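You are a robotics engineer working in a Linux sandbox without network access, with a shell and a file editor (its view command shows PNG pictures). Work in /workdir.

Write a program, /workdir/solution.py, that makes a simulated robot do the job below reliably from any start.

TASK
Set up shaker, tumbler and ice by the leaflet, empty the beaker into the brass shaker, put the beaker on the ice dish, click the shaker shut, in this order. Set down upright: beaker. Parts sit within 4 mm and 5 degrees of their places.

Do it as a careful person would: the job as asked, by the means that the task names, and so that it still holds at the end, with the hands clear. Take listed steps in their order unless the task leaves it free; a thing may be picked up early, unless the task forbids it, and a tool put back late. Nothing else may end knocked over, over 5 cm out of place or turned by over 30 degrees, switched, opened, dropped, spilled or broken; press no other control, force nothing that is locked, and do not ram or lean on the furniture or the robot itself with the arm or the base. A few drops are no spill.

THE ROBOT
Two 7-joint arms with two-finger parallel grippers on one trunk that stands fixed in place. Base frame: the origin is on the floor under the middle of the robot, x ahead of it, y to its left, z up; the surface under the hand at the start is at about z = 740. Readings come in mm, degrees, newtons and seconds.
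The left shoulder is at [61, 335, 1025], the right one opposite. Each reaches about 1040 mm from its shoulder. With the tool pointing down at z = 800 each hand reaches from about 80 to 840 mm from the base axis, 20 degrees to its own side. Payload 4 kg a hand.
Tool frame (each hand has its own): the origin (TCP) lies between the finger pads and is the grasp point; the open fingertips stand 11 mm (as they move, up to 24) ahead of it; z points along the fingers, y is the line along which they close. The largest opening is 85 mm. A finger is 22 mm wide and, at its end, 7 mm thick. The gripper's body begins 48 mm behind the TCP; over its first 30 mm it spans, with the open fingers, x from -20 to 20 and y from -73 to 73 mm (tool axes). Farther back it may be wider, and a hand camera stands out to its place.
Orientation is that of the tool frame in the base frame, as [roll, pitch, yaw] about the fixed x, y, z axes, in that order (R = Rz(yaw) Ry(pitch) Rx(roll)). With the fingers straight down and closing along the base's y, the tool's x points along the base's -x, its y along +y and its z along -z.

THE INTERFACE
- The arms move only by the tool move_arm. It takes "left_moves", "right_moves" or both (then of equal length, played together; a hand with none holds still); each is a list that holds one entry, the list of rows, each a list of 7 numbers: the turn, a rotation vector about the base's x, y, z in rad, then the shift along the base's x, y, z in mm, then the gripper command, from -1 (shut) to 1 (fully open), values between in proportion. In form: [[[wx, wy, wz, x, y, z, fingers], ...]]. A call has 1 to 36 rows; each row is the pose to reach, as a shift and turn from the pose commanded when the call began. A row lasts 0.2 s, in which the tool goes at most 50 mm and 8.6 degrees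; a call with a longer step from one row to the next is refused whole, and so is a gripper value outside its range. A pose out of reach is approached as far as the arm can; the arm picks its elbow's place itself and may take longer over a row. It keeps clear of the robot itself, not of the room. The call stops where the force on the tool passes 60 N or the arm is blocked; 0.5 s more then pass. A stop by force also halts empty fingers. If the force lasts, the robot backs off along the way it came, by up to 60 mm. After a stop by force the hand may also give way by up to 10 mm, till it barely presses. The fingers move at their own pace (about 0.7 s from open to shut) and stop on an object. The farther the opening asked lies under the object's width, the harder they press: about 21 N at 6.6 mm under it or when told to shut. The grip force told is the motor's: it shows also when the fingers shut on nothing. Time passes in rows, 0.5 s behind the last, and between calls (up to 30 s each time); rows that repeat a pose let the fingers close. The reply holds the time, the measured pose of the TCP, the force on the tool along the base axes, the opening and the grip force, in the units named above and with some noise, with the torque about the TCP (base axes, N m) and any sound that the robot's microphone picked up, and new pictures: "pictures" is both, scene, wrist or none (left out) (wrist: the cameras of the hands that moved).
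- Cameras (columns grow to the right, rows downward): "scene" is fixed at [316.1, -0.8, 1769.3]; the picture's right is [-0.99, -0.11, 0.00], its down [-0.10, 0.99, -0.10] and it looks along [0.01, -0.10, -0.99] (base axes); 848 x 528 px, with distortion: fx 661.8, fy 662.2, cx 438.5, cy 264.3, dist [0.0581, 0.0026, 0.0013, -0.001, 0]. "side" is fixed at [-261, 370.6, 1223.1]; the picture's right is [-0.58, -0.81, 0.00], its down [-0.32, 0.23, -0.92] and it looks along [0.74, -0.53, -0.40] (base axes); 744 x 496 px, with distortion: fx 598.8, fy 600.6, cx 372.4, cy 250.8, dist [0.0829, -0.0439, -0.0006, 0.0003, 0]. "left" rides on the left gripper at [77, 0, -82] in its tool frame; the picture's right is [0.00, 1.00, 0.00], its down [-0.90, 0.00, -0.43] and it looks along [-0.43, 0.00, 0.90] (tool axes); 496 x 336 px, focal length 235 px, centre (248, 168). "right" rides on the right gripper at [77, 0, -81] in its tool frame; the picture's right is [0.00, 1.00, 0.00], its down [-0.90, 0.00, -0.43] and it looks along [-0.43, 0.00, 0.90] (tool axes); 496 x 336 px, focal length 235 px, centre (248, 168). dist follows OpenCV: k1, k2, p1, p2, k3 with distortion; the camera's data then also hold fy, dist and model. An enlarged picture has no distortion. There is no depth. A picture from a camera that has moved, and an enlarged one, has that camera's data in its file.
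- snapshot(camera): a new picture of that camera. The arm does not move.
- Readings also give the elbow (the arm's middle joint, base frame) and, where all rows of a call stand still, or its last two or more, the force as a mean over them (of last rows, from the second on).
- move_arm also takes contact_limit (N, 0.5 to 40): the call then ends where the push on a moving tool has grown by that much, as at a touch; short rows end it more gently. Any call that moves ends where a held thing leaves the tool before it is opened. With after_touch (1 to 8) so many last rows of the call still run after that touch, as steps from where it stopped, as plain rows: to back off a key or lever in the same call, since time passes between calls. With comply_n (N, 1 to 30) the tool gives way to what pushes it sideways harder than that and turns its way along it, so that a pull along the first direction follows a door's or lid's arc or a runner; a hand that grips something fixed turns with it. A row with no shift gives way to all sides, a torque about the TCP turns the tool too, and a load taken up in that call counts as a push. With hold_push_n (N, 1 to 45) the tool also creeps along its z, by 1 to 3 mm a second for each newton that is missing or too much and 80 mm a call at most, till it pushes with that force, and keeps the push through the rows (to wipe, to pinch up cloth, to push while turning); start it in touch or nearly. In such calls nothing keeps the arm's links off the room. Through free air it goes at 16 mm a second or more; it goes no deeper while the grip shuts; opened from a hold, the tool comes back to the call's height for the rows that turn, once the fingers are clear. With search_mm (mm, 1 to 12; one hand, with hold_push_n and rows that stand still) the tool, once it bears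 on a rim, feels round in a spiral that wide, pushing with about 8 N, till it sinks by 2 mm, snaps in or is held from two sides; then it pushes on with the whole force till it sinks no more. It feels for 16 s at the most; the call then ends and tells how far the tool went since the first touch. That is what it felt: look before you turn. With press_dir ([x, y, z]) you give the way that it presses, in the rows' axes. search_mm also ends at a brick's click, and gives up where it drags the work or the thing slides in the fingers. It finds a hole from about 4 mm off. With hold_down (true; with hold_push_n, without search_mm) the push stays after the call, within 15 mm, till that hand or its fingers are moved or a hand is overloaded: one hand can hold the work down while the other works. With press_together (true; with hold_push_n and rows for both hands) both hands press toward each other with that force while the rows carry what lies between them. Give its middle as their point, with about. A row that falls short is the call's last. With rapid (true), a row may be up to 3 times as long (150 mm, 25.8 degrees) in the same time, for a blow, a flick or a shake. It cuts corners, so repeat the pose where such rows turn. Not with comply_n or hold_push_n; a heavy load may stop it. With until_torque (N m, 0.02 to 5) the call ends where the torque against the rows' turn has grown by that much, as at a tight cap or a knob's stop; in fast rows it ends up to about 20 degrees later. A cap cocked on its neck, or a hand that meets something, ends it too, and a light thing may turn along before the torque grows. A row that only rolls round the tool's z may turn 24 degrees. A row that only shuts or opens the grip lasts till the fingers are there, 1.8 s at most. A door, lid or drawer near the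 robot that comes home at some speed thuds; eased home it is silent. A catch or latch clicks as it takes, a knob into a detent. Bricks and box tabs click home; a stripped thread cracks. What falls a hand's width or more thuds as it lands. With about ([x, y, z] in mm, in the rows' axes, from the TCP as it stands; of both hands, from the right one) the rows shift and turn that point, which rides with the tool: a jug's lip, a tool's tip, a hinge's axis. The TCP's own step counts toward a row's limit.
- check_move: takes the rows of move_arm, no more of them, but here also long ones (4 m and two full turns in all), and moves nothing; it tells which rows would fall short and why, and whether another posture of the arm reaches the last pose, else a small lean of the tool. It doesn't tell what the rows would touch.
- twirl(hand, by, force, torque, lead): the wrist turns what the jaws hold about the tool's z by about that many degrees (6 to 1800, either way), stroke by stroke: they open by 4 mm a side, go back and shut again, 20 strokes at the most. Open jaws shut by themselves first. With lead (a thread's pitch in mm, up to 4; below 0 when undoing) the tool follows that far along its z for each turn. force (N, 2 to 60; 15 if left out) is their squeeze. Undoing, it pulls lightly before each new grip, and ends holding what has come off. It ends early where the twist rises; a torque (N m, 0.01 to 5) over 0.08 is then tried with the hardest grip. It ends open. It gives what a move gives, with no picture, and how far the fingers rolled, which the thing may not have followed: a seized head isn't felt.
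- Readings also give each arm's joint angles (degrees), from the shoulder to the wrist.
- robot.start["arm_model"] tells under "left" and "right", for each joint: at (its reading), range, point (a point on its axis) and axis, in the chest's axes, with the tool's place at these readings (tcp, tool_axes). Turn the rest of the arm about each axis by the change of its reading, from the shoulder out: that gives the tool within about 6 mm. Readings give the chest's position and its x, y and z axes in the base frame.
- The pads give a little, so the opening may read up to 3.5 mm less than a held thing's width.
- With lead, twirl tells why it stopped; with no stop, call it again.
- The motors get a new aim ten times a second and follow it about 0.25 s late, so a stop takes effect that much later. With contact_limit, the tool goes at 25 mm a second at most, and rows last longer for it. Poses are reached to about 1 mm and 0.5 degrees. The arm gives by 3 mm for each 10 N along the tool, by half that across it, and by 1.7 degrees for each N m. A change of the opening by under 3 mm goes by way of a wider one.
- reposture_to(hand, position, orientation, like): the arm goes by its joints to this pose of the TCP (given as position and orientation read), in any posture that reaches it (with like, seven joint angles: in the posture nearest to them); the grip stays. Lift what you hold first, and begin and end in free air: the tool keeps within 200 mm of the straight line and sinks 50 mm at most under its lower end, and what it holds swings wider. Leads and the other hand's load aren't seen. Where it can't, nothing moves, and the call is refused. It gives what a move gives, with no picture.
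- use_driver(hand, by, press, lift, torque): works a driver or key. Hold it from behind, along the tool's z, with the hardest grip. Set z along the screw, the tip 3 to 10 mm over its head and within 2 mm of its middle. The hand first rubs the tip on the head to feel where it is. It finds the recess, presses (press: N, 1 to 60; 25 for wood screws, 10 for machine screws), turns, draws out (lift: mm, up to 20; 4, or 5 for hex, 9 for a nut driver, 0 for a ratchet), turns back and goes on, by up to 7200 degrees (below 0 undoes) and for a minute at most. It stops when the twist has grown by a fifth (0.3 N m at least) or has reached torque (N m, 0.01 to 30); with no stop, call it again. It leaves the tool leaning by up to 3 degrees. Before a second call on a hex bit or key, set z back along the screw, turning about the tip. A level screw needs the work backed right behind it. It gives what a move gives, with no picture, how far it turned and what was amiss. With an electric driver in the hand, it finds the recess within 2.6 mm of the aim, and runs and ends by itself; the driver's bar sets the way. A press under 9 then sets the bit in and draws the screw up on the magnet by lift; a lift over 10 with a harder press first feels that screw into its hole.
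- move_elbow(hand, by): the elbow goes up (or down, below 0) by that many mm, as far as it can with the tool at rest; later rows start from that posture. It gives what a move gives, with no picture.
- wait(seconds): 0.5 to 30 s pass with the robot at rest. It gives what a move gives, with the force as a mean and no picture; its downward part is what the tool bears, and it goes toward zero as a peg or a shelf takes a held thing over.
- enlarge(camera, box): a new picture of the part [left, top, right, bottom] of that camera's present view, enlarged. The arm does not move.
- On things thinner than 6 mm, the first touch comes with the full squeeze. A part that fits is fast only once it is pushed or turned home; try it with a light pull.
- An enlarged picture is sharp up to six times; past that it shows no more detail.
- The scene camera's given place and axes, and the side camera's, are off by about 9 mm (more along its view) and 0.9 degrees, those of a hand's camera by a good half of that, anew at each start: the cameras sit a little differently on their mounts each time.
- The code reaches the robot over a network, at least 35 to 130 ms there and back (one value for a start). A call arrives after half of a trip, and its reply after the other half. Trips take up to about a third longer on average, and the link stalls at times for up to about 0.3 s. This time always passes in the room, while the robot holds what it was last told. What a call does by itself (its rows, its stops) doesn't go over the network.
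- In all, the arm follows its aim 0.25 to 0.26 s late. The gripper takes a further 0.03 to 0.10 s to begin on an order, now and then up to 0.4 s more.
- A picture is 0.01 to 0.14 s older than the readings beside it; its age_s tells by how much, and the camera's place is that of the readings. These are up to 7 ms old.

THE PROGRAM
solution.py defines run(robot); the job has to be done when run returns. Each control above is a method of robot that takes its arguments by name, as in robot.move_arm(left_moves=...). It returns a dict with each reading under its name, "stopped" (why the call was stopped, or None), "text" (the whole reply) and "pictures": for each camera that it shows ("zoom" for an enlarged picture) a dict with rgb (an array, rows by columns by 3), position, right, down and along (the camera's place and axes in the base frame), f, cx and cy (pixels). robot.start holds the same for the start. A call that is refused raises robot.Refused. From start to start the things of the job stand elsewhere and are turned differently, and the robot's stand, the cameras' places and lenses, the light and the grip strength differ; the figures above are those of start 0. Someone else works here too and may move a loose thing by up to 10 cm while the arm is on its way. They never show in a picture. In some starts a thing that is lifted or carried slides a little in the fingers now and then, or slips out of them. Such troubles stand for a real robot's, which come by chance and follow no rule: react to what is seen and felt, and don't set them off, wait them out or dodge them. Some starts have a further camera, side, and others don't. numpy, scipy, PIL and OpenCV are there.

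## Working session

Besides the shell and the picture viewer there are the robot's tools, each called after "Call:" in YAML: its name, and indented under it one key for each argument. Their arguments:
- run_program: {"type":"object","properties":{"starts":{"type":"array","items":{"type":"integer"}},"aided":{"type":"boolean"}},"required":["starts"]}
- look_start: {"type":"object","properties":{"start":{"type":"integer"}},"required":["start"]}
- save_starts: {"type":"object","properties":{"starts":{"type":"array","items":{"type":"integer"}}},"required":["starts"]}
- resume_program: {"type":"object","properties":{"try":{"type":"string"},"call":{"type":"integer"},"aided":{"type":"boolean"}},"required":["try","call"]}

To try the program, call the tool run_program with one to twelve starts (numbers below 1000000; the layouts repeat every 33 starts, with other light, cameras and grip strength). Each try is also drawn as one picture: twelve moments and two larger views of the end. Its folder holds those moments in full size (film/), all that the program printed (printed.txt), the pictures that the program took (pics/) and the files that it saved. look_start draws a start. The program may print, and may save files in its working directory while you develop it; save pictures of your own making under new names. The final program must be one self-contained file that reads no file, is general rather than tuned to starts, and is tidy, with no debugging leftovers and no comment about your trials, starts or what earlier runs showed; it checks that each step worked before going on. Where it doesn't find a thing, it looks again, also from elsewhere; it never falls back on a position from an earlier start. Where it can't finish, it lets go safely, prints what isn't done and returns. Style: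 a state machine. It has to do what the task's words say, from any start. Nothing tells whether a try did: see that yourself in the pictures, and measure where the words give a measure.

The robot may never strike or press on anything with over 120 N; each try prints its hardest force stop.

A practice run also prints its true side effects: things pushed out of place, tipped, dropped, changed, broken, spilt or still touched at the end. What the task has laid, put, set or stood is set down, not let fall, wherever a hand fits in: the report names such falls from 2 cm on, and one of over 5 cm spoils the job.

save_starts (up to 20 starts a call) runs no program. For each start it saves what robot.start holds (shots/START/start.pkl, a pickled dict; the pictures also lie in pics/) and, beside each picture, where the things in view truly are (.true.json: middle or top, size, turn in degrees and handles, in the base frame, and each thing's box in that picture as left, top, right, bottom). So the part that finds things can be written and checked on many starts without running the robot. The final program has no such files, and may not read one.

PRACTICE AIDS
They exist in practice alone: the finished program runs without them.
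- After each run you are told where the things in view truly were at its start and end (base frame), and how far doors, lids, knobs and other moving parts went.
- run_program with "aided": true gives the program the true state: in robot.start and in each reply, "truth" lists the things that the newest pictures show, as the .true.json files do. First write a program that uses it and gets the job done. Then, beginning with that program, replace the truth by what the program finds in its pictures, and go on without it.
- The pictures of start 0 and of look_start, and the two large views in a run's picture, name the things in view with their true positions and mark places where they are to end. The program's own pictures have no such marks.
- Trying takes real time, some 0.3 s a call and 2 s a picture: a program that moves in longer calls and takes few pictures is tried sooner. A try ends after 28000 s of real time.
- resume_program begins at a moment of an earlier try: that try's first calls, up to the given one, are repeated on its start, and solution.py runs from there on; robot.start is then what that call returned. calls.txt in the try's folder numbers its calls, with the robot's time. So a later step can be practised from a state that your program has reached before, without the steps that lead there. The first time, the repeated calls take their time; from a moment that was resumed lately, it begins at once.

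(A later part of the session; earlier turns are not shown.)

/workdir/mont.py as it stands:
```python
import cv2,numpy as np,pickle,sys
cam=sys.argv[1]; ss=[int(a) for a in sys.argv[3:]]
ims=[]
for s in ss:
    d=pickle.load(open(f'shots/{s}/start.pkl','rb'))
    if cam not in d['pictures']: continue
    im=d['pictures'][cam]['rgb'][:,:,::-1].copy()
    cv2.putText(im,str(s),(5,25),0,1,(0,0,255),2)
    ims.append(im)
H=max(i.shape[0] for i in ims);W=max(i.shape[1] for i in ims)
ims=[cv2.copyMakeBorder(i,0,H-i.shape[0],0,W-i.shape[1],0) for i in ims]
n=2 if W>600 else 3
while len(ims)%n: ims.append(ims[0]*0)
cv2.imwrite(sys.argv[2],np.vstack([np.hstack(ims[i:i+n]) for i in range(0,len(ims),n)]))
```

View /workdir/v/a.png

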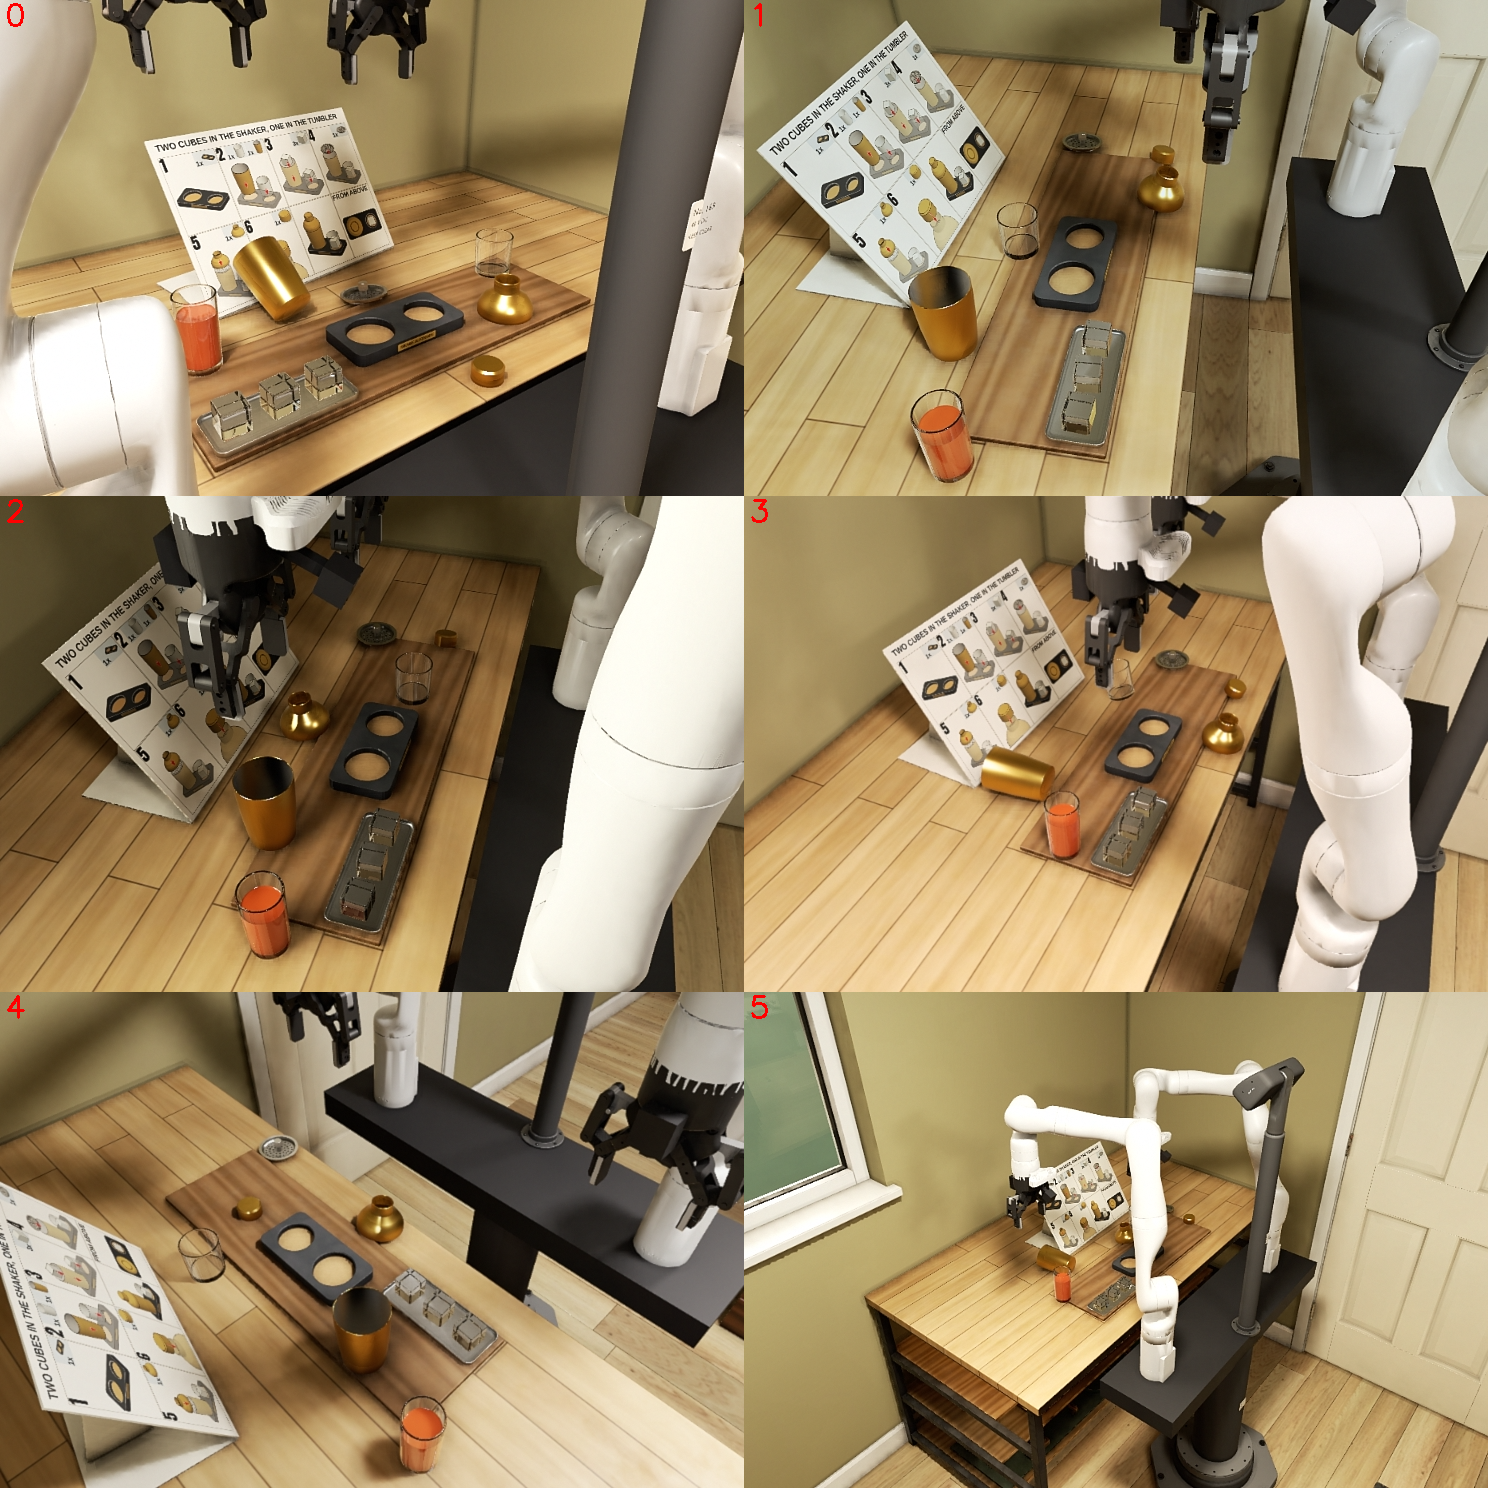

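View /workdir/v/b.png

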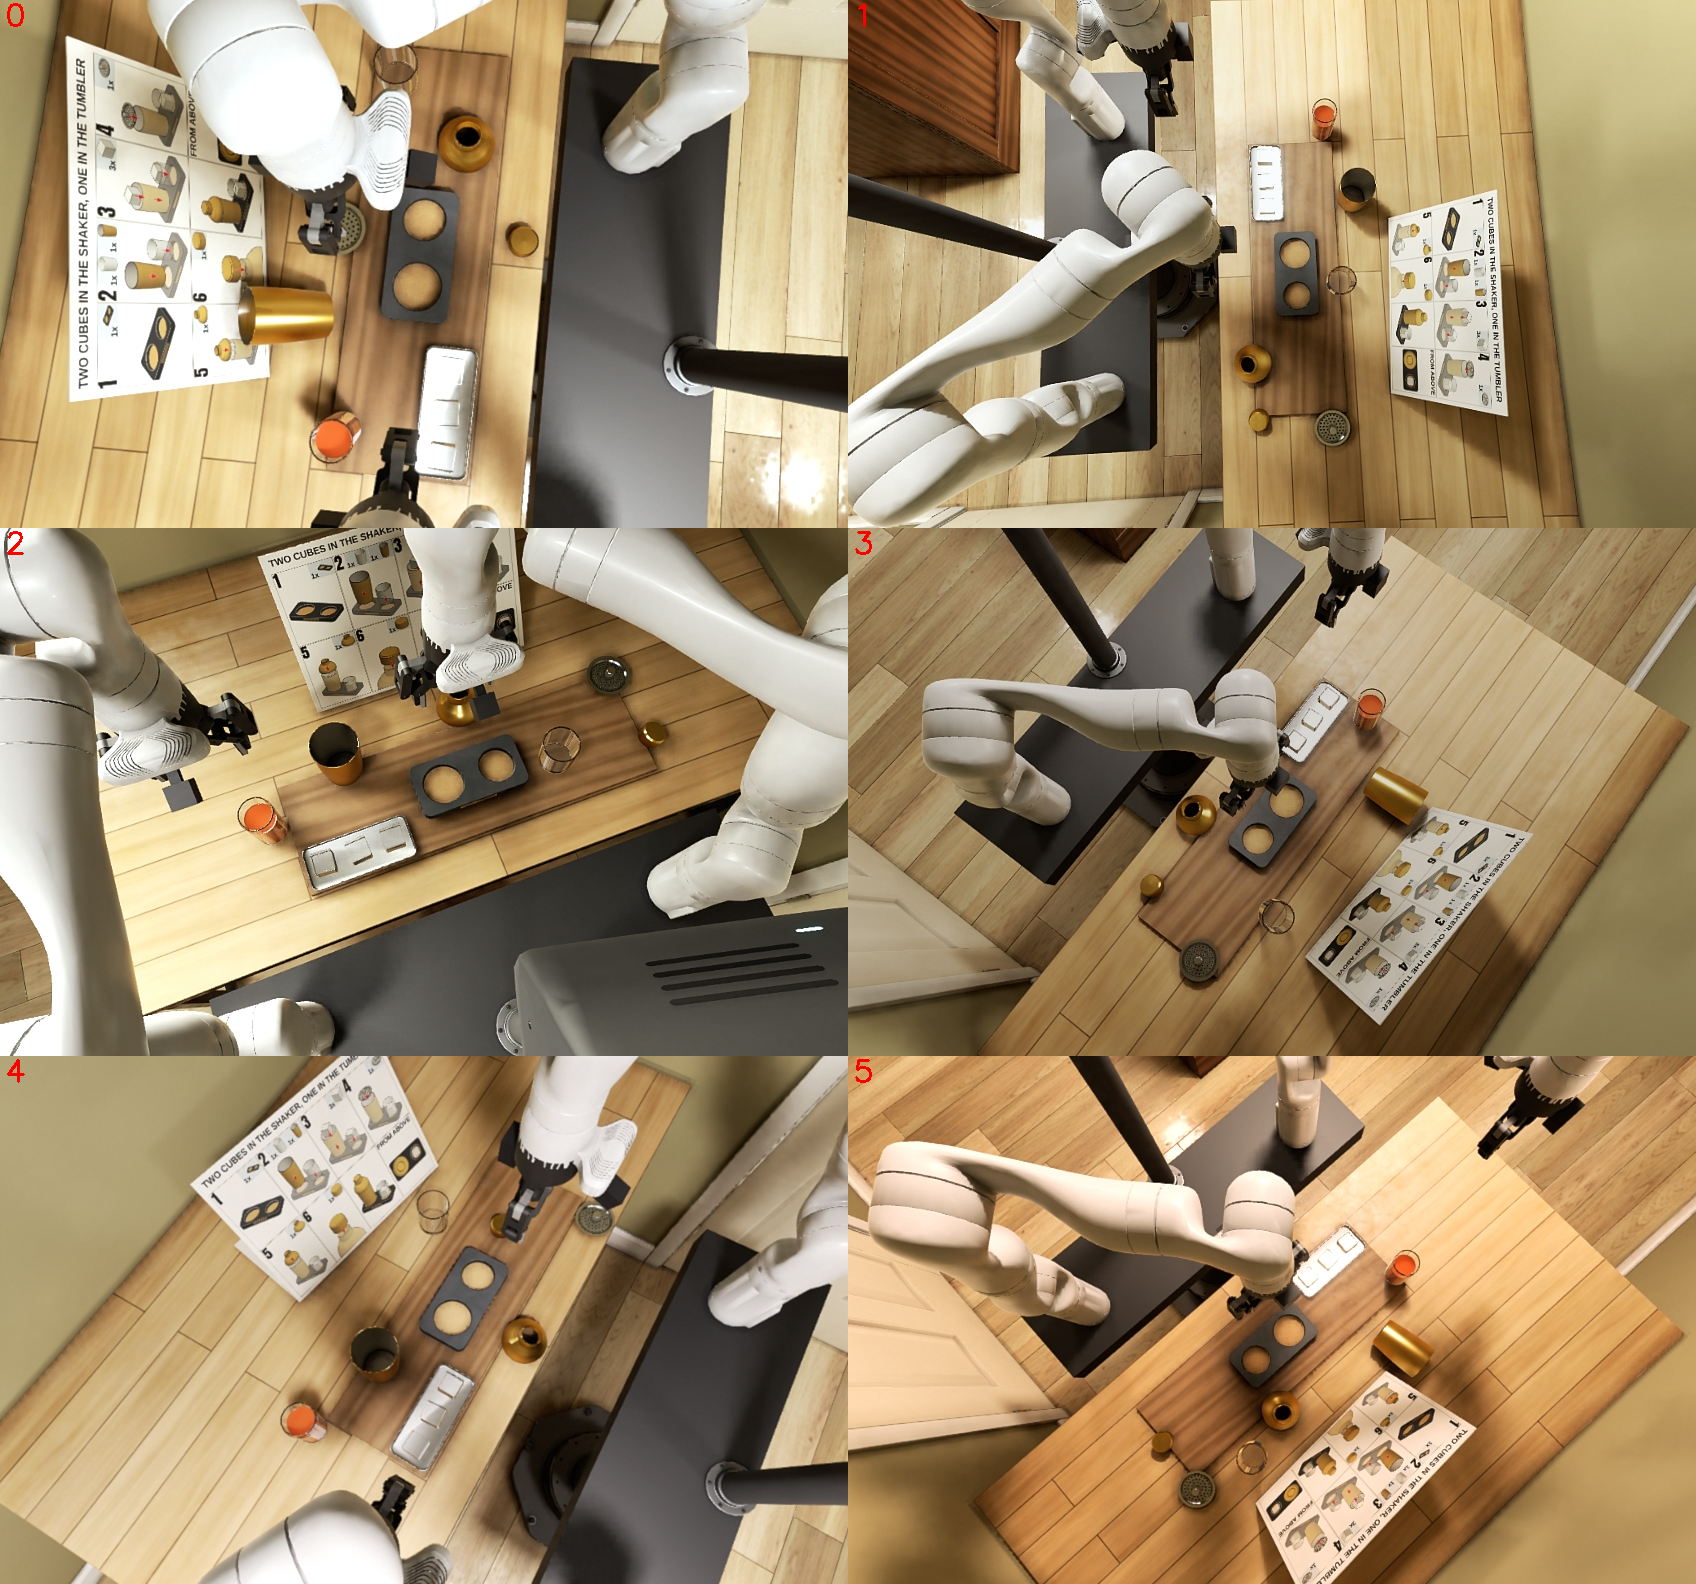

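```bash
cd /workdir; cat > dump.py <<'E'
import json,pickle,glob,sys
ab={'brass shaker':'SH','low tumbler':'TU','big ice cube':'ic','beaker':'BE','ice dish':'DI','strainer insert':'ST','domed shaker lid':'LID','shaker cap':'CAP','slate stand':'stand','leaflet':'LF'}
for s in range(33):
    T={}
    for c in ['scene','side','left','right']:
        try: d=json.load(open(f'shots/{s}/pics/000_{c}.true.json'))
        except: continue
        for t in d['things']:
            T[(t['name'],tuple(t['centre']))]=t
    st=[t for t in T.values() if t['name']=='slate stand'][0]['centre']
    o=f'{s} stand{int(st[0]),int(st[1])} '
    for k,t in T.items():
        n=ab.get(t['name'],t['name'])
        if n in('stand','shaker board'): continue
        c=t['centre']
        o+=f"{n}({int(c[0]-st[0])},{int(c[1]-st[1])},{int(c[2])}"+(f" t{t['tilt']}" if t['tilt'] else '')+(f" y{int(t['yaw'])}" if n in('DI','LF') or (n=='SH' and t['tilt']) else '')+') '
    print(o)
E
python3 dump.py
```

```text
0 stand(368, -120) SH(179,112,798 t57 y24) TU(65,-272,786) ic(-63,290,772) ic(-63,228,772) ic(-63,166,772) BE(86,270,806) DI(-63,228,754 y-90) ST(129,-29,759 t10) LID(-52,-180,779) CAP(-154,-38,752) LF(337,14,873 y-80) 
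1 stand(518, -70) SH(146,183,799) TU(103,-26,786) ic(-63,290,772) ic(-63,228,772) ic(-63,166,772) BE(81,364,796) DI(-63,228,754 y-90) ST(68,-363,759 t9) LID(-116,-208,777 t11) CAP(-101,-336,757 t15) 
2 stand(368, -70) SH(96,206,809) TU(-21,-162,786) ic(-63,290,772) ic(-63,228,772) ic(-63,166,772) BE(33,361,796) DI(-63,228,754 y-90) ST(96,-322,763) LID(143,-36,774 t7) CAP(-42,-345,758 t16) LF(316,7,873 y-91) 
3 stand(468, -70) SH(177,196,777 t87 y-90) TU(126,-159,782 t14) ic(-63,290,772) ic(-63,228,772) ic(-63,166,772) BE(28,305,806) DI(-63,228,754 y-90) ST(54,-322,763) LID(-142,-90,774 t7) CAP(-118,-263,758 t18) 
4 stand(518, -70) SH(71,197,809) TU(144,-124,776) ic(-63,290,772) ic(-63,228,772) ic(-63,166,772) BE(119,357,796) DI(-63,228,754 y-90) ST(-147,-296,753) LID(-145,16,774 t7) CAP(12,-177,762) 
5 stand(418, -70) SH(201,213,777 t87 y106) TU(155,-200,776) ic(-63,290,772) ic(-63,228,772) ic(-63,166,772) BE(69,328,806) DI(-63,228,754 y-90) ST(125,-342,759 t11) LID(126,-87,776 t9) CAP(-4,-329,762) 
6 stand(518, -70) SH(145,111,799) TU(129,-167,781 t12) ic(-63,291,768) ic(-66,249,768) ic(-77,198,772) BE(95,312,806) DI(-54,186,754 y12) ST(-71,-377,753) LID(135,-35,775 t8) CAP(148,-283,752) 
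7 stand(468, -20) SH(83,169,809) TU(128,-90,782 t13) ic(-63,290,768) ic(-63,228,768) ic(-70,176,772) BE(94,299,806) DI(-87,165,754 y-176) ST(43,-316,763) LID(-4,-169,779) CAP(-90,-32,762) 
8 stand(418, -20) SH(48,180,809) TU(60,-243,786) ic(-63,290,768) ic(-63,228,768) ic(-63,166,768) BE(8,282,806) DI(-76,387,744 y173) ST(150,-93,753) LID(-127,-312,775 t8) CAP(-28,-323,762) 
9 stand(418, -70) SH(45,162,809) TU(75,-170,786) ic(-63,290,772) ic(-63,228,772) ic(-63,166,772) BE(88,305,806) DI(-63,228,754 y-90) ST(-47,-197,763) LID(-137,-71,775 t8) CAP(-30,-377,752) LF(316,69,873 y-72) Traceback (most recent call last):
  File "/workdir/dump.py", line 10, in <module>
    st=[t for t in T.values() if t['name']=='slate stand'][0]['centre']
       ~~~~~~~~~~~~~~~~~~~~~~~~~~~~~~~~~~~~~~~~~~~~~~~~~~~^^^
IndexError: list index out of range
```

```bash
cd /workdir; sed -i "s/st=\[t for t in T.values() if t\['name'\]=='slate stand'\]\[0\]\['centre'\]/st=([t for t in T.values() if t['name'] in('slate stand','shaker board')]+[{'centre':[0,0,0]}])[0]['centre']/" dump.py; python3 dump.py | tail -23; python3 mont.py scene v/b.png 6 7 8 9 10 11
```

```text
10 stand(0, 0) SH(566,110,809) TU(655,-175,776) ic(455,220,772) ic(455,158,772) ic(455,96,772) BE(549,199,806) DI(455,158,754 y-90) ST(620,-413,761 t13) LID(394,-193,776 t10) CAP(507,-236,762) 
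11 stand(0, 0) SH(660,181,799) TU(654,-140,776) ic(455,270,772) ic(455,208,772) ic(455,146,772) BE(559,307,806) DI(455,208,754 y-90) ST(522,-322,763) LID(378,-104,775 t8) CAP(396,-350,757 t14) 
12 stand(418, -170) SH(101,209,809) TU(142,-149,776) ic(-65,290,776 t14) ic(-65,228,776 t13) ic(-60,167,777) BE(9,382,796) DI(-93,259,754 y-90) ST(-53,-368,754 t2) LID(-141,-267,775 t7) CAP(15,-285,762) LF(327,-17,873 y-89) 
13 stand(418, -20) SH(139,198,804 t11 y-102) TU(104,-125,786) ic(-63,290,772) ic(-63,228,772) ic(-63,166,772) BE(21,328,806) DI(-63,228,754 y-90) ST(96,-237,763) LID(-52,-180,779) CAP(-87,0,762) 
14 stand(468, -20) SH(133,99,804 t13 y-105) TU(156,-114,776) ic(-64,293,768) ic(-62,244,772) ic(-63,166,768) BE(146,277,796) DI(-37,234,754 y-173) ST(55,-367,754 t2) LID(-89,-287,779) CAP(78,-241,762) LF(315,-40,873 y-89) 
15 stand(518, -70) SH(74,210,809) TU(137,-72,776) ic(-63,290,772) ic(-63,228,772) ic(-63,166,772) BE(50,390,796) DI(-63,228,754 y-90) ST(-103,-314,763) LID(136,55,775 t8) CAP(156,-184,752) 
16 stand(0, 0) SH(684,-87,777 t87 y-98) TU(656,-154,781 t10) ic(455,170,768) ic(455,108,768) ic(455,46,768) BE(607,174,806) DI(522,77,754 y-88) ST(483,-493,753) LID(389,-141,776 t9) CAP(657,-350,752) 
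17 stand(468, -120) SH(80,192,809) TU(121,-164,783 t16) ic(-64,292,776 t11) ic(-60,202,768 t90) ic(-63,165,768) BE(100,371,796) DI(-43,334,754 y-82) ST(117,-49,761 t14) LID(47,-367,774 t7) CAP(-149,-299,752) 
18 stand(0, 0) SH(561,45,803 t10 y39) TU(570,-235,776) ic(355,220,772) ic(355,158,772) ic(355,96,772) BE(484,236,806) DI(355,158,754 y-90) ST(478,-363,763) LID(442,-235,779) CAP(269,-215,752) 
19 stand(468, -70) SH(135,186,804 t12 y177) TU(120,-57,783 t17) ic(-63,290,772) ic(-63,228,772) ic(-63,166,772) BE(61,325,806) DI(-63,228,754 y-90) ST(93,-290,763) LID(-144,-150,774 t7) CAP(-77,-360,752) 
20 stand(518, -170) SH(47,195,809) TU(129,-99,781 t13) ic(-63,290,772) ic(-63,228,772) ic(-63,166,772) BE(24,372,796) DI(-63,228,754 y-90) ST(38,-371,753) LID(-52,-180,779) CAP(-120,-274,758 t16) 
21 stand(468, -70) SH(140,98,804 t10 y-164) TU(125,-92,782 t14) ic(-63,290,772) ic(-63,228,772) ic(-63,166,772) BE(24,296,806) DI(-63,228,754 y-90) ST(86,-346,760 t12) LID(-135,-129,775 t8) CAP(-114,-4,759 t21) 
22 stand(0, 0) SH(592,204,802 t48 y-139) TU(540,-73,783 t15) ic(355,320,772) ic(355,258,772) ic(355,196,772) BE(470,405,796) DI(355,258,754 y-90) ST(282,-168,759 t9) LID(356,-337,774 t7) CAP(285,-53,752) 
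23 stand(468, -120) SH(48,180,809) TU(104,-81,786) ic(-38,287,768 t90) ic(-33,235,768 t90) ic(-63,166,768) BE(50,358,796) DI(-119,211,752 t9 y84) ST(102,-244,763) LID(-33,-347,776 t10) CAP(-120,-51,758 t16) 
24 stand(0, 0) SH(602,100,804 t12 y-66) TU(593,-250,782 t14) ic(469,298,758) ic(336,192,772) ic(412,134,772) BE(616,198,796) DI(375,166,754 y-46) ST(602,-365,759 t10) LID(399,-297,779) CAP(350,-77,758 t18) 
25 stand(468, -120) SH(166,101,777 t87 y84) TU(-47,-154,786) ic(-63,290,772) ic(-63,228,772) ic(-63,166,772) BE(139,309,796) DI(-63,228,754 y-90) ST(82,-339,762 t15) LID(-134,25,775 t8) CAP(142,-82,752) 
26 stand(368, 30) SH(150,157,799) TU(125,-40,782 t14) ic(-64,290,776 t13) ic(-64,228,776 t13) ic(-24,192,772) BE(91,297,806) DI(-36,241,754 y-89) ST(44,-339,761 t15) LID(-138,-150,775 t8) CAP(136,-164,752) 
27 stand(518, -70) SH(75,176,809) TU(123,-86,782 t15) ic(-63,290,772) ic(-63,228,772) ic(-63,166,772) BE(133,311,796) DI(-63,228,754 y-90) ST(59,-375,753) LID(130,50,776 t9) CAP(50,-221,762) 
28 stand(468, -70) SH(67,186,809) TU(126,-165,782 t14) ic(-63,290,772) ic(-48,232,772) ic(-64,167,776 t12) BE(141,293,796) DI(-45,239,754 y97) ST(96,-308,763) LID(-138,-73,775 t8) CAP(-65,-339,759 t21) 
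29 stand(418, -170) SH(194,172,777 t87 y116) TU(98,-88,786) ic(-62,294,768) ic(-60,254,768) ic(-55,195,772) BE(94,323,806) DI(-76,188,754 y-5) ST(35,-345,760 t13) LID(-138,-154,775 t8) CAP(-121,-55,758 t16) 
30 stand(0, 0) SH(799,102,796 t62 y87) TU(748,-45,781 t12) ic(555,270,772) ic(555,208,772) ic(555,146,772) BE(716,275,806) DI(555,208,754 y-90) ST(760,-289,754 t2) LID(480,-304,775 t8) CAP(645,-392,752) 
31 stand(368, -20) SH(42,206,809) TU(78,-171,786) ic(-63,290,772) ic(-63,228,772) ic(-63,166,772) BE(47,380,796) DI(-63,228,754 y-90) ST(-22,-367,754 t2) LID(-135,-36,775 t8) CAP(91,-284,762) 
32 stand(0, 0) SH(723,69,777 t87 y89) TU(648,-182,781 t12) ic(455,170,772) ic(455,108,772) ic(455,46,772) BE(615,245,796) DI(455,108,754 y-90) ST(395,-173,760 t12) LID(604,-337,779) CAP(435,-393,762) 
```

View /workdir/v/b.png

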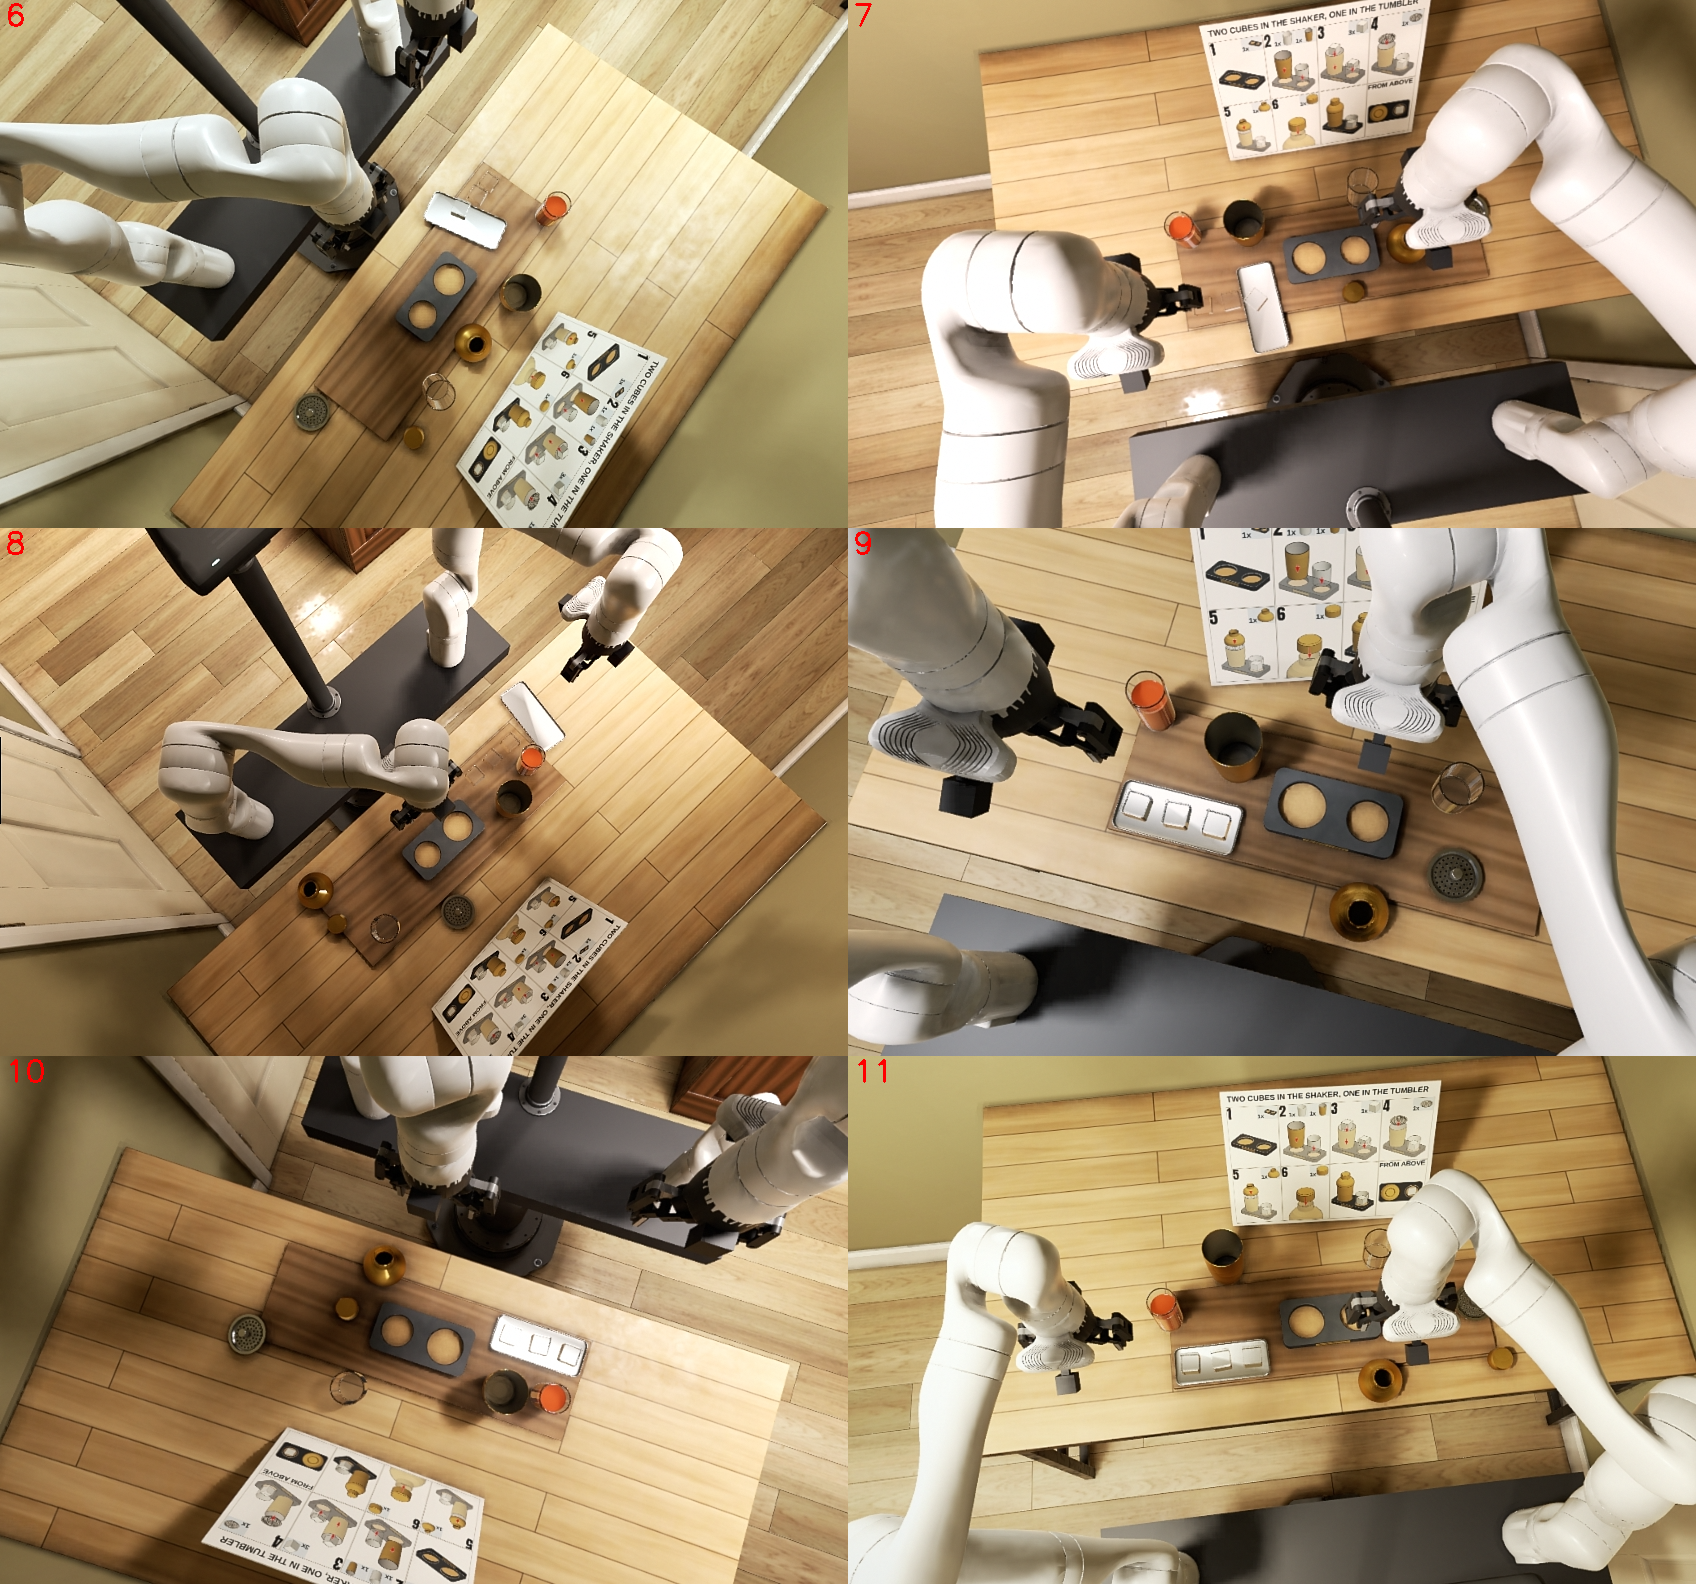

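```bash
mkdir -p /workdir/dev; cd /workdir; cat > dev/base.py <<'E'
import numpy as np, cv2, pickle, time
from scipy.spatial.transform import Rotation as Rot
def unit(v):
    v=np.asarray(v,float); return v/np.linalg.norm(v)
def frame(z,x):
    z=unit(z); x=np.asarray(x,float); x=unit(x-z*(x@z)); return np.column_stack([x,np.cross(z,x),z])
def down(yaw=0):
    return Rot.from_euler('z',yaw,degrees=True).as_matrix()@np.diag([-1.,1,-1])
class Bot:
    def __init__(s,robot):
        s.r=robot; s.last=robot.start; s.g={'left':1.,'right':1.}; s.n=0
    def pose(s,h):
        return np.array(s.last[h+'_position'],float),Rot.from_euler('xyz',s.last[h+'_orientation'],degrees=True).as_matrix()
    def go(s,h,p,R=None,g=None,v=40,w=7,hold=0,**kw):
        p0,R0=s.pose(h)
        if R is None: R=R0
        if g is not None: s.g[h]=g
        d=np.array(p,float)-p0; rv=Rot.from_matrix(R@R0.T).as_rotvec()
        n=int(max(1,np.ceil(np.linalg.norm(d)/v),np.ceil(np.degrees(np.linalg.norm(rv))/w)))
        if n+hold>36:
            f=30/n
            s.go(h,p0+d*f,Rot.from_rotvec(rv*f).as_matrix()@R0,None,v*1.01,w*1.01,0,**kw)
            if s.last['stopped']: return s.last
            return s.go(h,p,R,None,v,w,hold,**kw)
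        rows=[[*(rv*min(k,n)/n),*(d*min(k,n)/n),s.g[h]] for k in range(1,n+1+hold)]
        s.last=s.r.move_arm(**{h+'_moves':[[[float(a) for a in r] for r in rows]]},**kw)
        p1,R1=s.pose(h)
        if s.last['stopped'] or np.linalg.norm(p1-p)>3: print('go',h,np.round(p,1),'->',p1,s.last['stopped'])
        return s.last
    def grip(s,h,g):
        s.g[h]=g
        s.last=s.r.move_arm(**{h+'_moves':[[[0,0,0,0,0,0,float(g)]]]}); return s.last
    def zoom(s,c,box):
        return s.r.enlarge(camera=c,box=[int(b) for b in box])
def thing(rep,name):
    return [t for t in rep['truth'] if t['name']==name]
E
cat > dev/x1.py <<'E'
def run(robot):
    b=Bot(robot)
    print(type(robot.start['truth']), str(robot.start['truth'])[:600])
    st=np.array([368,-20,750.])
    b.go('left',[300,400,1100],down())
    t=time.time()
    r=b.go('right',[450,-20,1020],frame([.3,0,-1],[-1,0,0]),pictures='both'); print(r['text']); print(list(r.keys()),time.time()-t)
    for box in ([0,0,496,336],[124,84,372,252]):
        t=time.time(); r=b.zoom('right',box); print(r['text'],{k:(v if k!='rgb' else v.shape) for k,v in r['pictures']['zoom'].items()},time.time()-t)
    b.go('right',[400,-20,1000],frame([.7,0,-1],[1,0,0])@np.diag([-1,-1,1.]),pictures='wrist')
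    b.zoom('right',[100,0,396,200])
    b.go('right',[380,-20,980],down(),pictures='wrist')
    b.zoom('right',[0,0,496,336])
    b.go('right',[300,-400,1100],down(),pictures='both')
    b.zoom('scene',[200,100,648,400])
E
cat dev/base.py dev/x1.py > solution.py
```

```text
(no output)
```

Call:
run_program:
  starts: [31]
  aided: true

```text
start 31: the program ran to its end; ended at 9 s after 10 calls; force stops 0; side effects: none; picture: runs/003_start31/film.png
truly, at the start (base frame, mm): brass shaker middle [410.0, 186.0, 809.0], turned -177.0 degrees; low tumbler middle [446.0, -191.0, 786.0], turned -36.0 degrees; big ice cube middle [305.0, 270.0, 772.0], turned -3.0 degrees; big ice cube middle [305.0, 208.0, 772.0], turned 4.0 degrees; big ice cube middle [305.0, 146.0, 772.0], turned -1.0 degrees; beaker middle [415.0, 360.0, 796.0], turned -12.0 degrees; ice dish middle [305.0, 208.0, 754.0], turned -90.0 degrees; strainer insert middle [346.0, -387.0, 754.0], turned 91.0 degrees; domed shaker lid middle [233.0, -56.0, 775.0], turned 156.0 degrees; shaker cap middle [459.0, -304.0, 762.0], turned 89.0 degrees; slate stand middle [368.0, -20.0, 760.0], turned -90.0 degrees; shaker board middle [368.0, -20.0, 745.0], turned -90.0 degrees
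truly, at the end (base frame, mm): brass shaker middle [410.0, 186.0, 809.0], turned -177.0 degrees; low tumbler middle [446.0, -191.0, 786.0], turned -36.0 degrees; big ice cube middle [305.0, 270.0, 772.0], turned -3.0 degrees; big ice cube middle [305.0, 208.0, 772.0], turned 4.0 degrees; big ice cube middle [305.0, 146.0, 772.0], turned -1.0 degrees; beaker middle [415.0, 360.0, 796.0], turned -12.0 degrees; ice dish middle [305.0, 208.0, 754.0], turned -90.0 degrees; strainer insert middle [346.0, -387.0, 754.0], turned 91.0 degrees; domed shaker lid middle [233.0, -56.0, 775.0], turned 156.0 degrees; shaker cap middle [459.0, -304.0, 762.0], turned 89.0 degrees
<class 'list'> [{'name': 'brass shaker', 'centre': [410.0, 186.0, 809.0], 'size': [82.0, 82.0, 118.0], 'yaw': -177.0, 'tilt': 0, 'foot_top_z': [750.0, 868.0]}, {'name': 'low tumbler', 'centre': [446.0, -191.0, 786.0], 'size': [66.0, 66.0, 72.0], 'yaw': -36.0, 'tilt': 0, 'foot_top_z': [750.0, 822.0]}, {'name': 'big ice cube', 'centre': [305.0, 270.0, 772.0], 'size': [37.0, 37.0, 37.0], 'yaw': -3.0, 'tilt': 0, 'foot_top_z': [754.0, 791.0]}, {'name': 'big ice cube', 'centre': [305.0, 208.0, 772.0], 'size': [37.0, 37.0, 37.0], 'yaw': 4.0, 'tilt': 0, 'foot_top_z': [754.0, 791.0]}, {'name': 'big ice cube', 'centre
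clock: 3.0
left_position: [301.1, 399.3, 1099.1]
left_orientation: [180.0, 0.0, 180.0]
left_wrist_force: [0.7, -0.2, 0.0]
left_moment: [-0.02, 0.01, 0.0]
left_grip_width: 85.2
left_grasp_force: 0.1
left_joint angles: [9.4, -9.8, 20.9, 104.9, 3.5, 84.2, -169.1]
left_elbow: [-5.9, 349.4, 1440.0]
right_position: [451.8, -20.0, 1019.0]
right_orientation: [179.9, 16.7, 180.0]
right_wrist_force: [-0.7, -0.1, 0.1]
right_moment: [0.0, 0.01, 0.0]
right_grip_width: 85.1
right_grasp_force: 0.1
right_joint angles: [47.8, 19.0, 3.3, 91.0, 12.4, 58.6, 129.8]
right_elbow: [158.6, -232.6, 1422.7]
right joints allow a turn about the tool's z of: [360.0, -50.0]
chest position: [0.1, 0.2, 1024.7]
chest axes: [[1.0, 0.0, 0.0], [0.0, 1.0, 0.0], [0.0, 0.0, 1.0]]
['stopped', 'text', 'clock', 'left_position', 'left_orientation', 'left_wrist_force', 'left_moment', 'left_grip_width', 'left_grasp_force', 'left_joint angles', 'left_elbow', 'right_position', 'right_orientation', 'right_wrist_force', 'right_moment', 'right_grip_width', 'right_grasp_force', 'right_joint angles', 'right_elbow', "right joints allow a turn about the tool's z of", 'chest position', 'chest axes', 'truth', 'pictures'] 2.7342638969421387
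1.00 times; it has an f, cx and cy of its own {'position': array([ 355.5,  -20.3, 1075.6]), 'right': array([5.0e-04, 1.0e+00, 1.8e-03]), 'down': array([ 0.7399, -0.0015,  0.6727]), 'along': array([ 0.6727,  0.0009, -0.7399]), 'f': 234.8, 'cx': 248.0, 'cy': 168.0, 'age_s': 0.045, 'rgb': (336, 496, 3)} 0.48856520652770996
2.00 times; it has an f, cx and cy of its own {'position': array([ 355.5,  -20.3, 1075.5]), 'right': array([3.0e-04, 1.0e+00, 1.7e-03]), 'down': array([ 0.7398, -0.0014,  0.6728]), 'along': array([ 0.6728,  0.001 , -0.7398]), 'f': 469.6, 'cx': 248.0, 'cy': 168.0, 'age_s': 0.028, 'rgb': (336, 496, 3)} 0.42548346519470215
```

```bash
cd /workdir; ls runs/003_start31 runs/003_start31/*/; cat runs/003_start31/calls.txt | cut -c1-200; cat > m.py <<'E'
import cv2,numpy as np,sys,os
# m.py out ncol scale files...
out=sys.argv[1]; n=int(sys.argv[2]); sc=float(sys.argv[3])
ims=[]
for f in sys.argv[4:]:
    im=cv2.imread(f)
    if sc>20: s=sc/im.shape[1]
    else: s=sc
    if s!=1: im=cv2.resize(im,None,fx=s,fy=s,interpolation=cv2.INTER_AREA if s<1 else cv2.INTER_CUBIC)
    cv2.putText(im,os.path.basename(f)[:-4],(3,14),0,.5,(0,0,255),1)
    ims.append(im)
H=max(i.shape[0] for i in ims);W=max(i.shape[1] for i in ims)
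ims=[cv2.copyMakeBorder(i,0,H-i.shape[0],0,W-i.shape[1],0) for i in ims]
while len(ims)%n: ims.append(ims[0]*0)
cv2.imwrite(out,np.vstack([np.hstack(ims[i:i+n]) for i in range(0,len(ims),n)]))
E
python3 m.py v/a.png 3 496 $(ls runs/003_start31/pics/*.png | grep -v 000_)
```

```text
runs/003_start31:
calls.txt
film
film.png
pics
printed.txt
solution.py

runs/003_start31/film/:
00_0s.png
01_0s.png
02_3s.png
03_3s.png
04_3s.png
05_3s.png
06_9s.png
07_9s.png
08_9s.png
09_9s.png
10_9s.png
11_9s.png

runs/003_start31/pics/:
000_left.json
000_left.png
000_right.json
000_right.png
000_scene.json
000_scene.png
000_side.json
000_side.png
002_right.json
002_right.png
002_scene.json
002_scene.png
003_zoom.json
003_zoom.png
004_zoom.json
004_zoom.png
005_right.json
005_right.png
006_zoom.json
006_zoom.png
007_right.json
007_right.png
008_zoom.json
008_zoom.png
009_right.json
009_right.png
009_scene.json
009_scene.png
010_zoom.json
010_zoom.png
1 1.5 s move_arm
2 3.0 s move_arm
3 3.1 s enlarge
4 3.2 s enlarge
5 4.6 s move_arm
6 4.6 s enlarge
7 6.2 s move_arm
8 6.3 s enlarge
9 9.2 s move_arm
10 9.3 s enlarge
```

View /workdir/v/a.png

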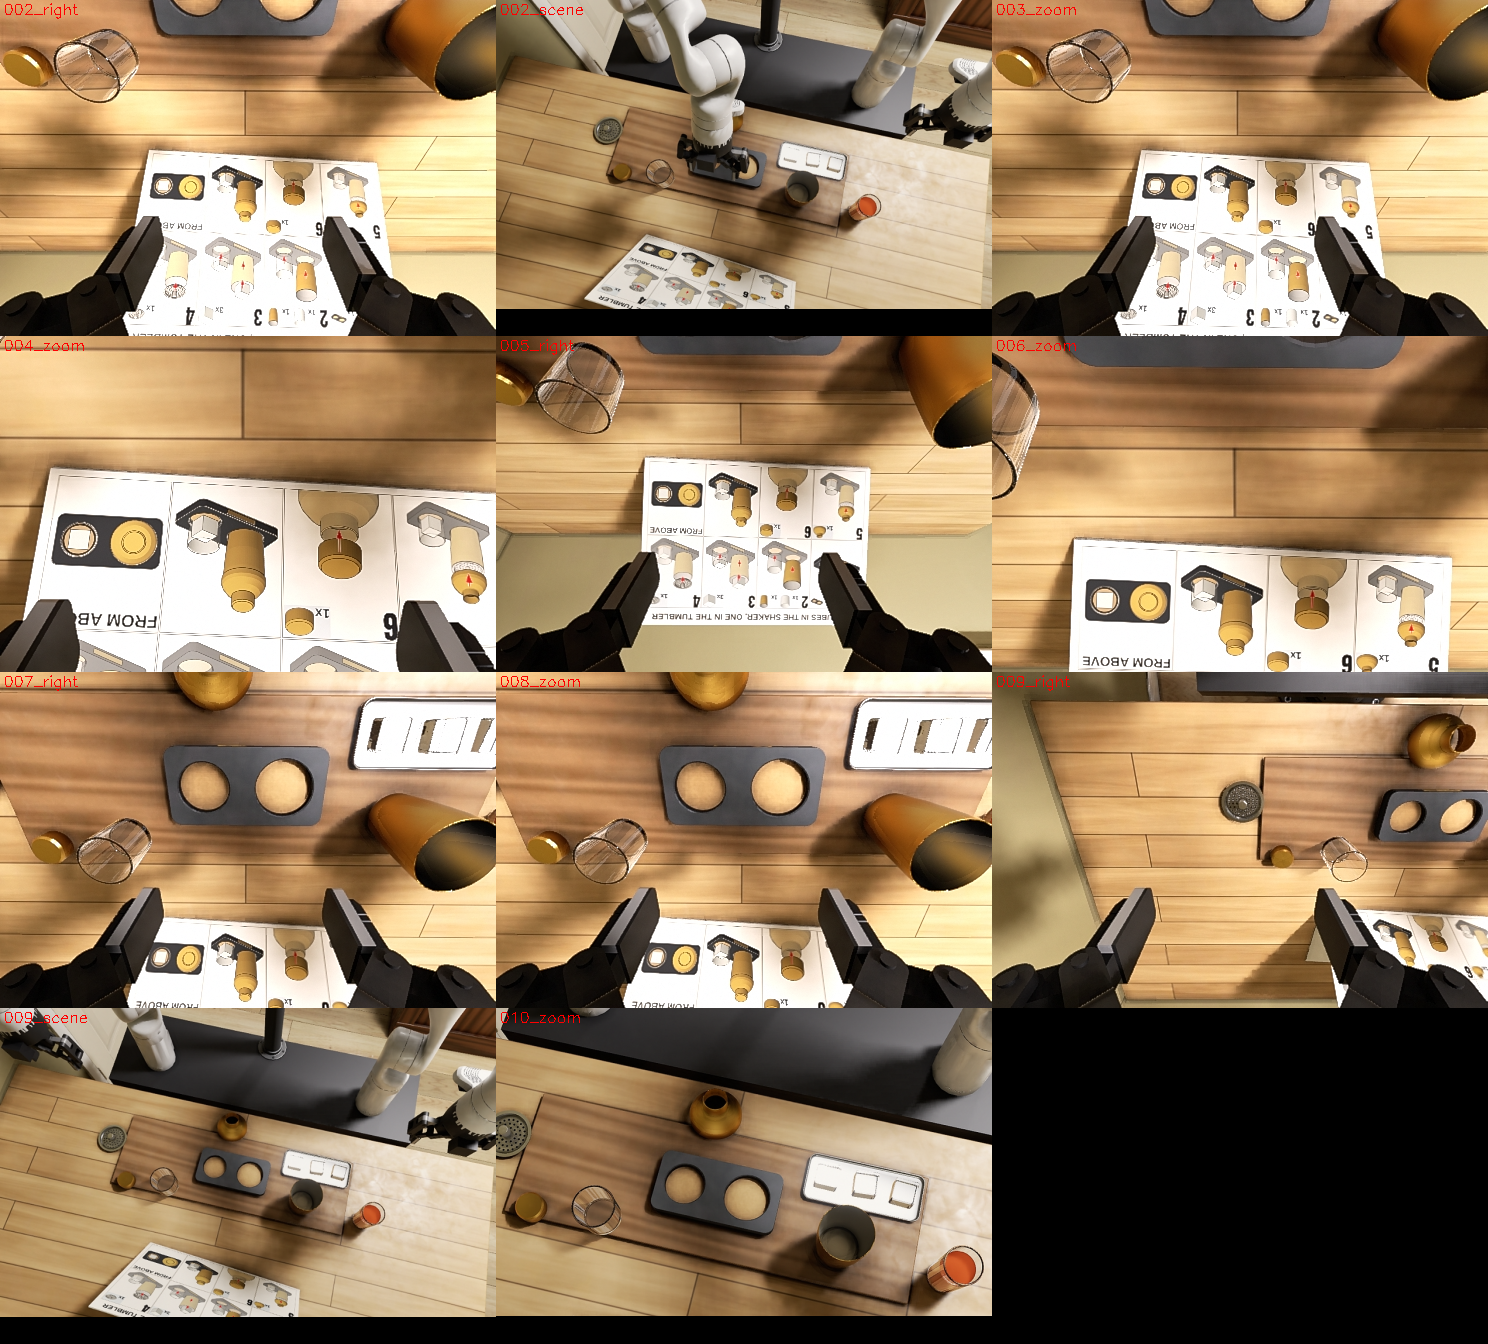

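```bash
cd /workdir; cat > dev/x1.py <<'E'
def proj(p,X):
    d=np.array(X,float)-p['position']; z=d@p['along']
    return np.array([p['cx']+p['f']*(d@p['right'])/z,p['cy']+p['f']*(d@p['down'])/z]),z
def run(robot):
    b=Bot(robot)
    b.go('left',[300,400,1100],down())
    b.go('right',[440,-30,1020],frame([.55,0,-1],[-1,0,0]),g=1,pictures='wrist')
    for y in (115,190):
        for x in (130,190,250,310):
            b.zoom('right',[x-10,y,x+100,y+75])
    def look(X,r,az,el,dist=200,h='right'):
        # camera looks at X from azimuth az (direction of view), elevation el
        a=np.array([np.cos(np.radians(az))*np.cos(np.radians(el)),np.sin(np.radians(az))*np.cos(np.radians(el)),-np.sin(np.radians(el))])
        hdir=np.array([np.cos(np.radians(az)),np.sin(np.radians(az)),0])
        e=np.radians(min(90,el))
        R=frame(hdir*np.cos(e)+np.array([0,0,-np.sin(e)]),-hdir*np.sin(e)+np.array([0,0,-np.cos(e)]))
        C=np.array(X)-a*dist
        p=C-R@np.array([77,0,-82.])
        q,_=b.pose(h)
        b.go(h,[q[0],q[1],max(q[2],960)])
        b.go(h,[p[0],p[1],max(p[2],960)],R)
        rep=b.go(h,p,R,pictures='wrist')
        u,z=proj(rep['pictures'][h],X); w=235*r/z
        b.zoom(h,[u[0]-w*1.476,u[1]-w,u[0]+w*1.476,u[1]+w])
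    look([346,-387,754],50,0,90,240)
    look([346,-387,754],40,0,50,260)
    look([459,-304,762],30,0,50,260)
    look([446,-191,786],55,0,55,280)
    look([233,-56,775],55,0,90,260)
    look([233,-56,775],55,90,50,280)
    look([368,-20,760],80,0,60,280)
    b.go('right',[300,-400,1100],down())
    look([410,186,809],80,0,90,300,'left')
    look([410,186,809],80,0,55,320,'left')
    look([415,360,796],70,0,55,300,'left')
    look([305,208,760],70,0,90,260,'left')
    look([305,208,760],70,0,60,260,'left')
E
cat dev/base.py dev/x1.py > solution.py
```

```text
(no output)
```

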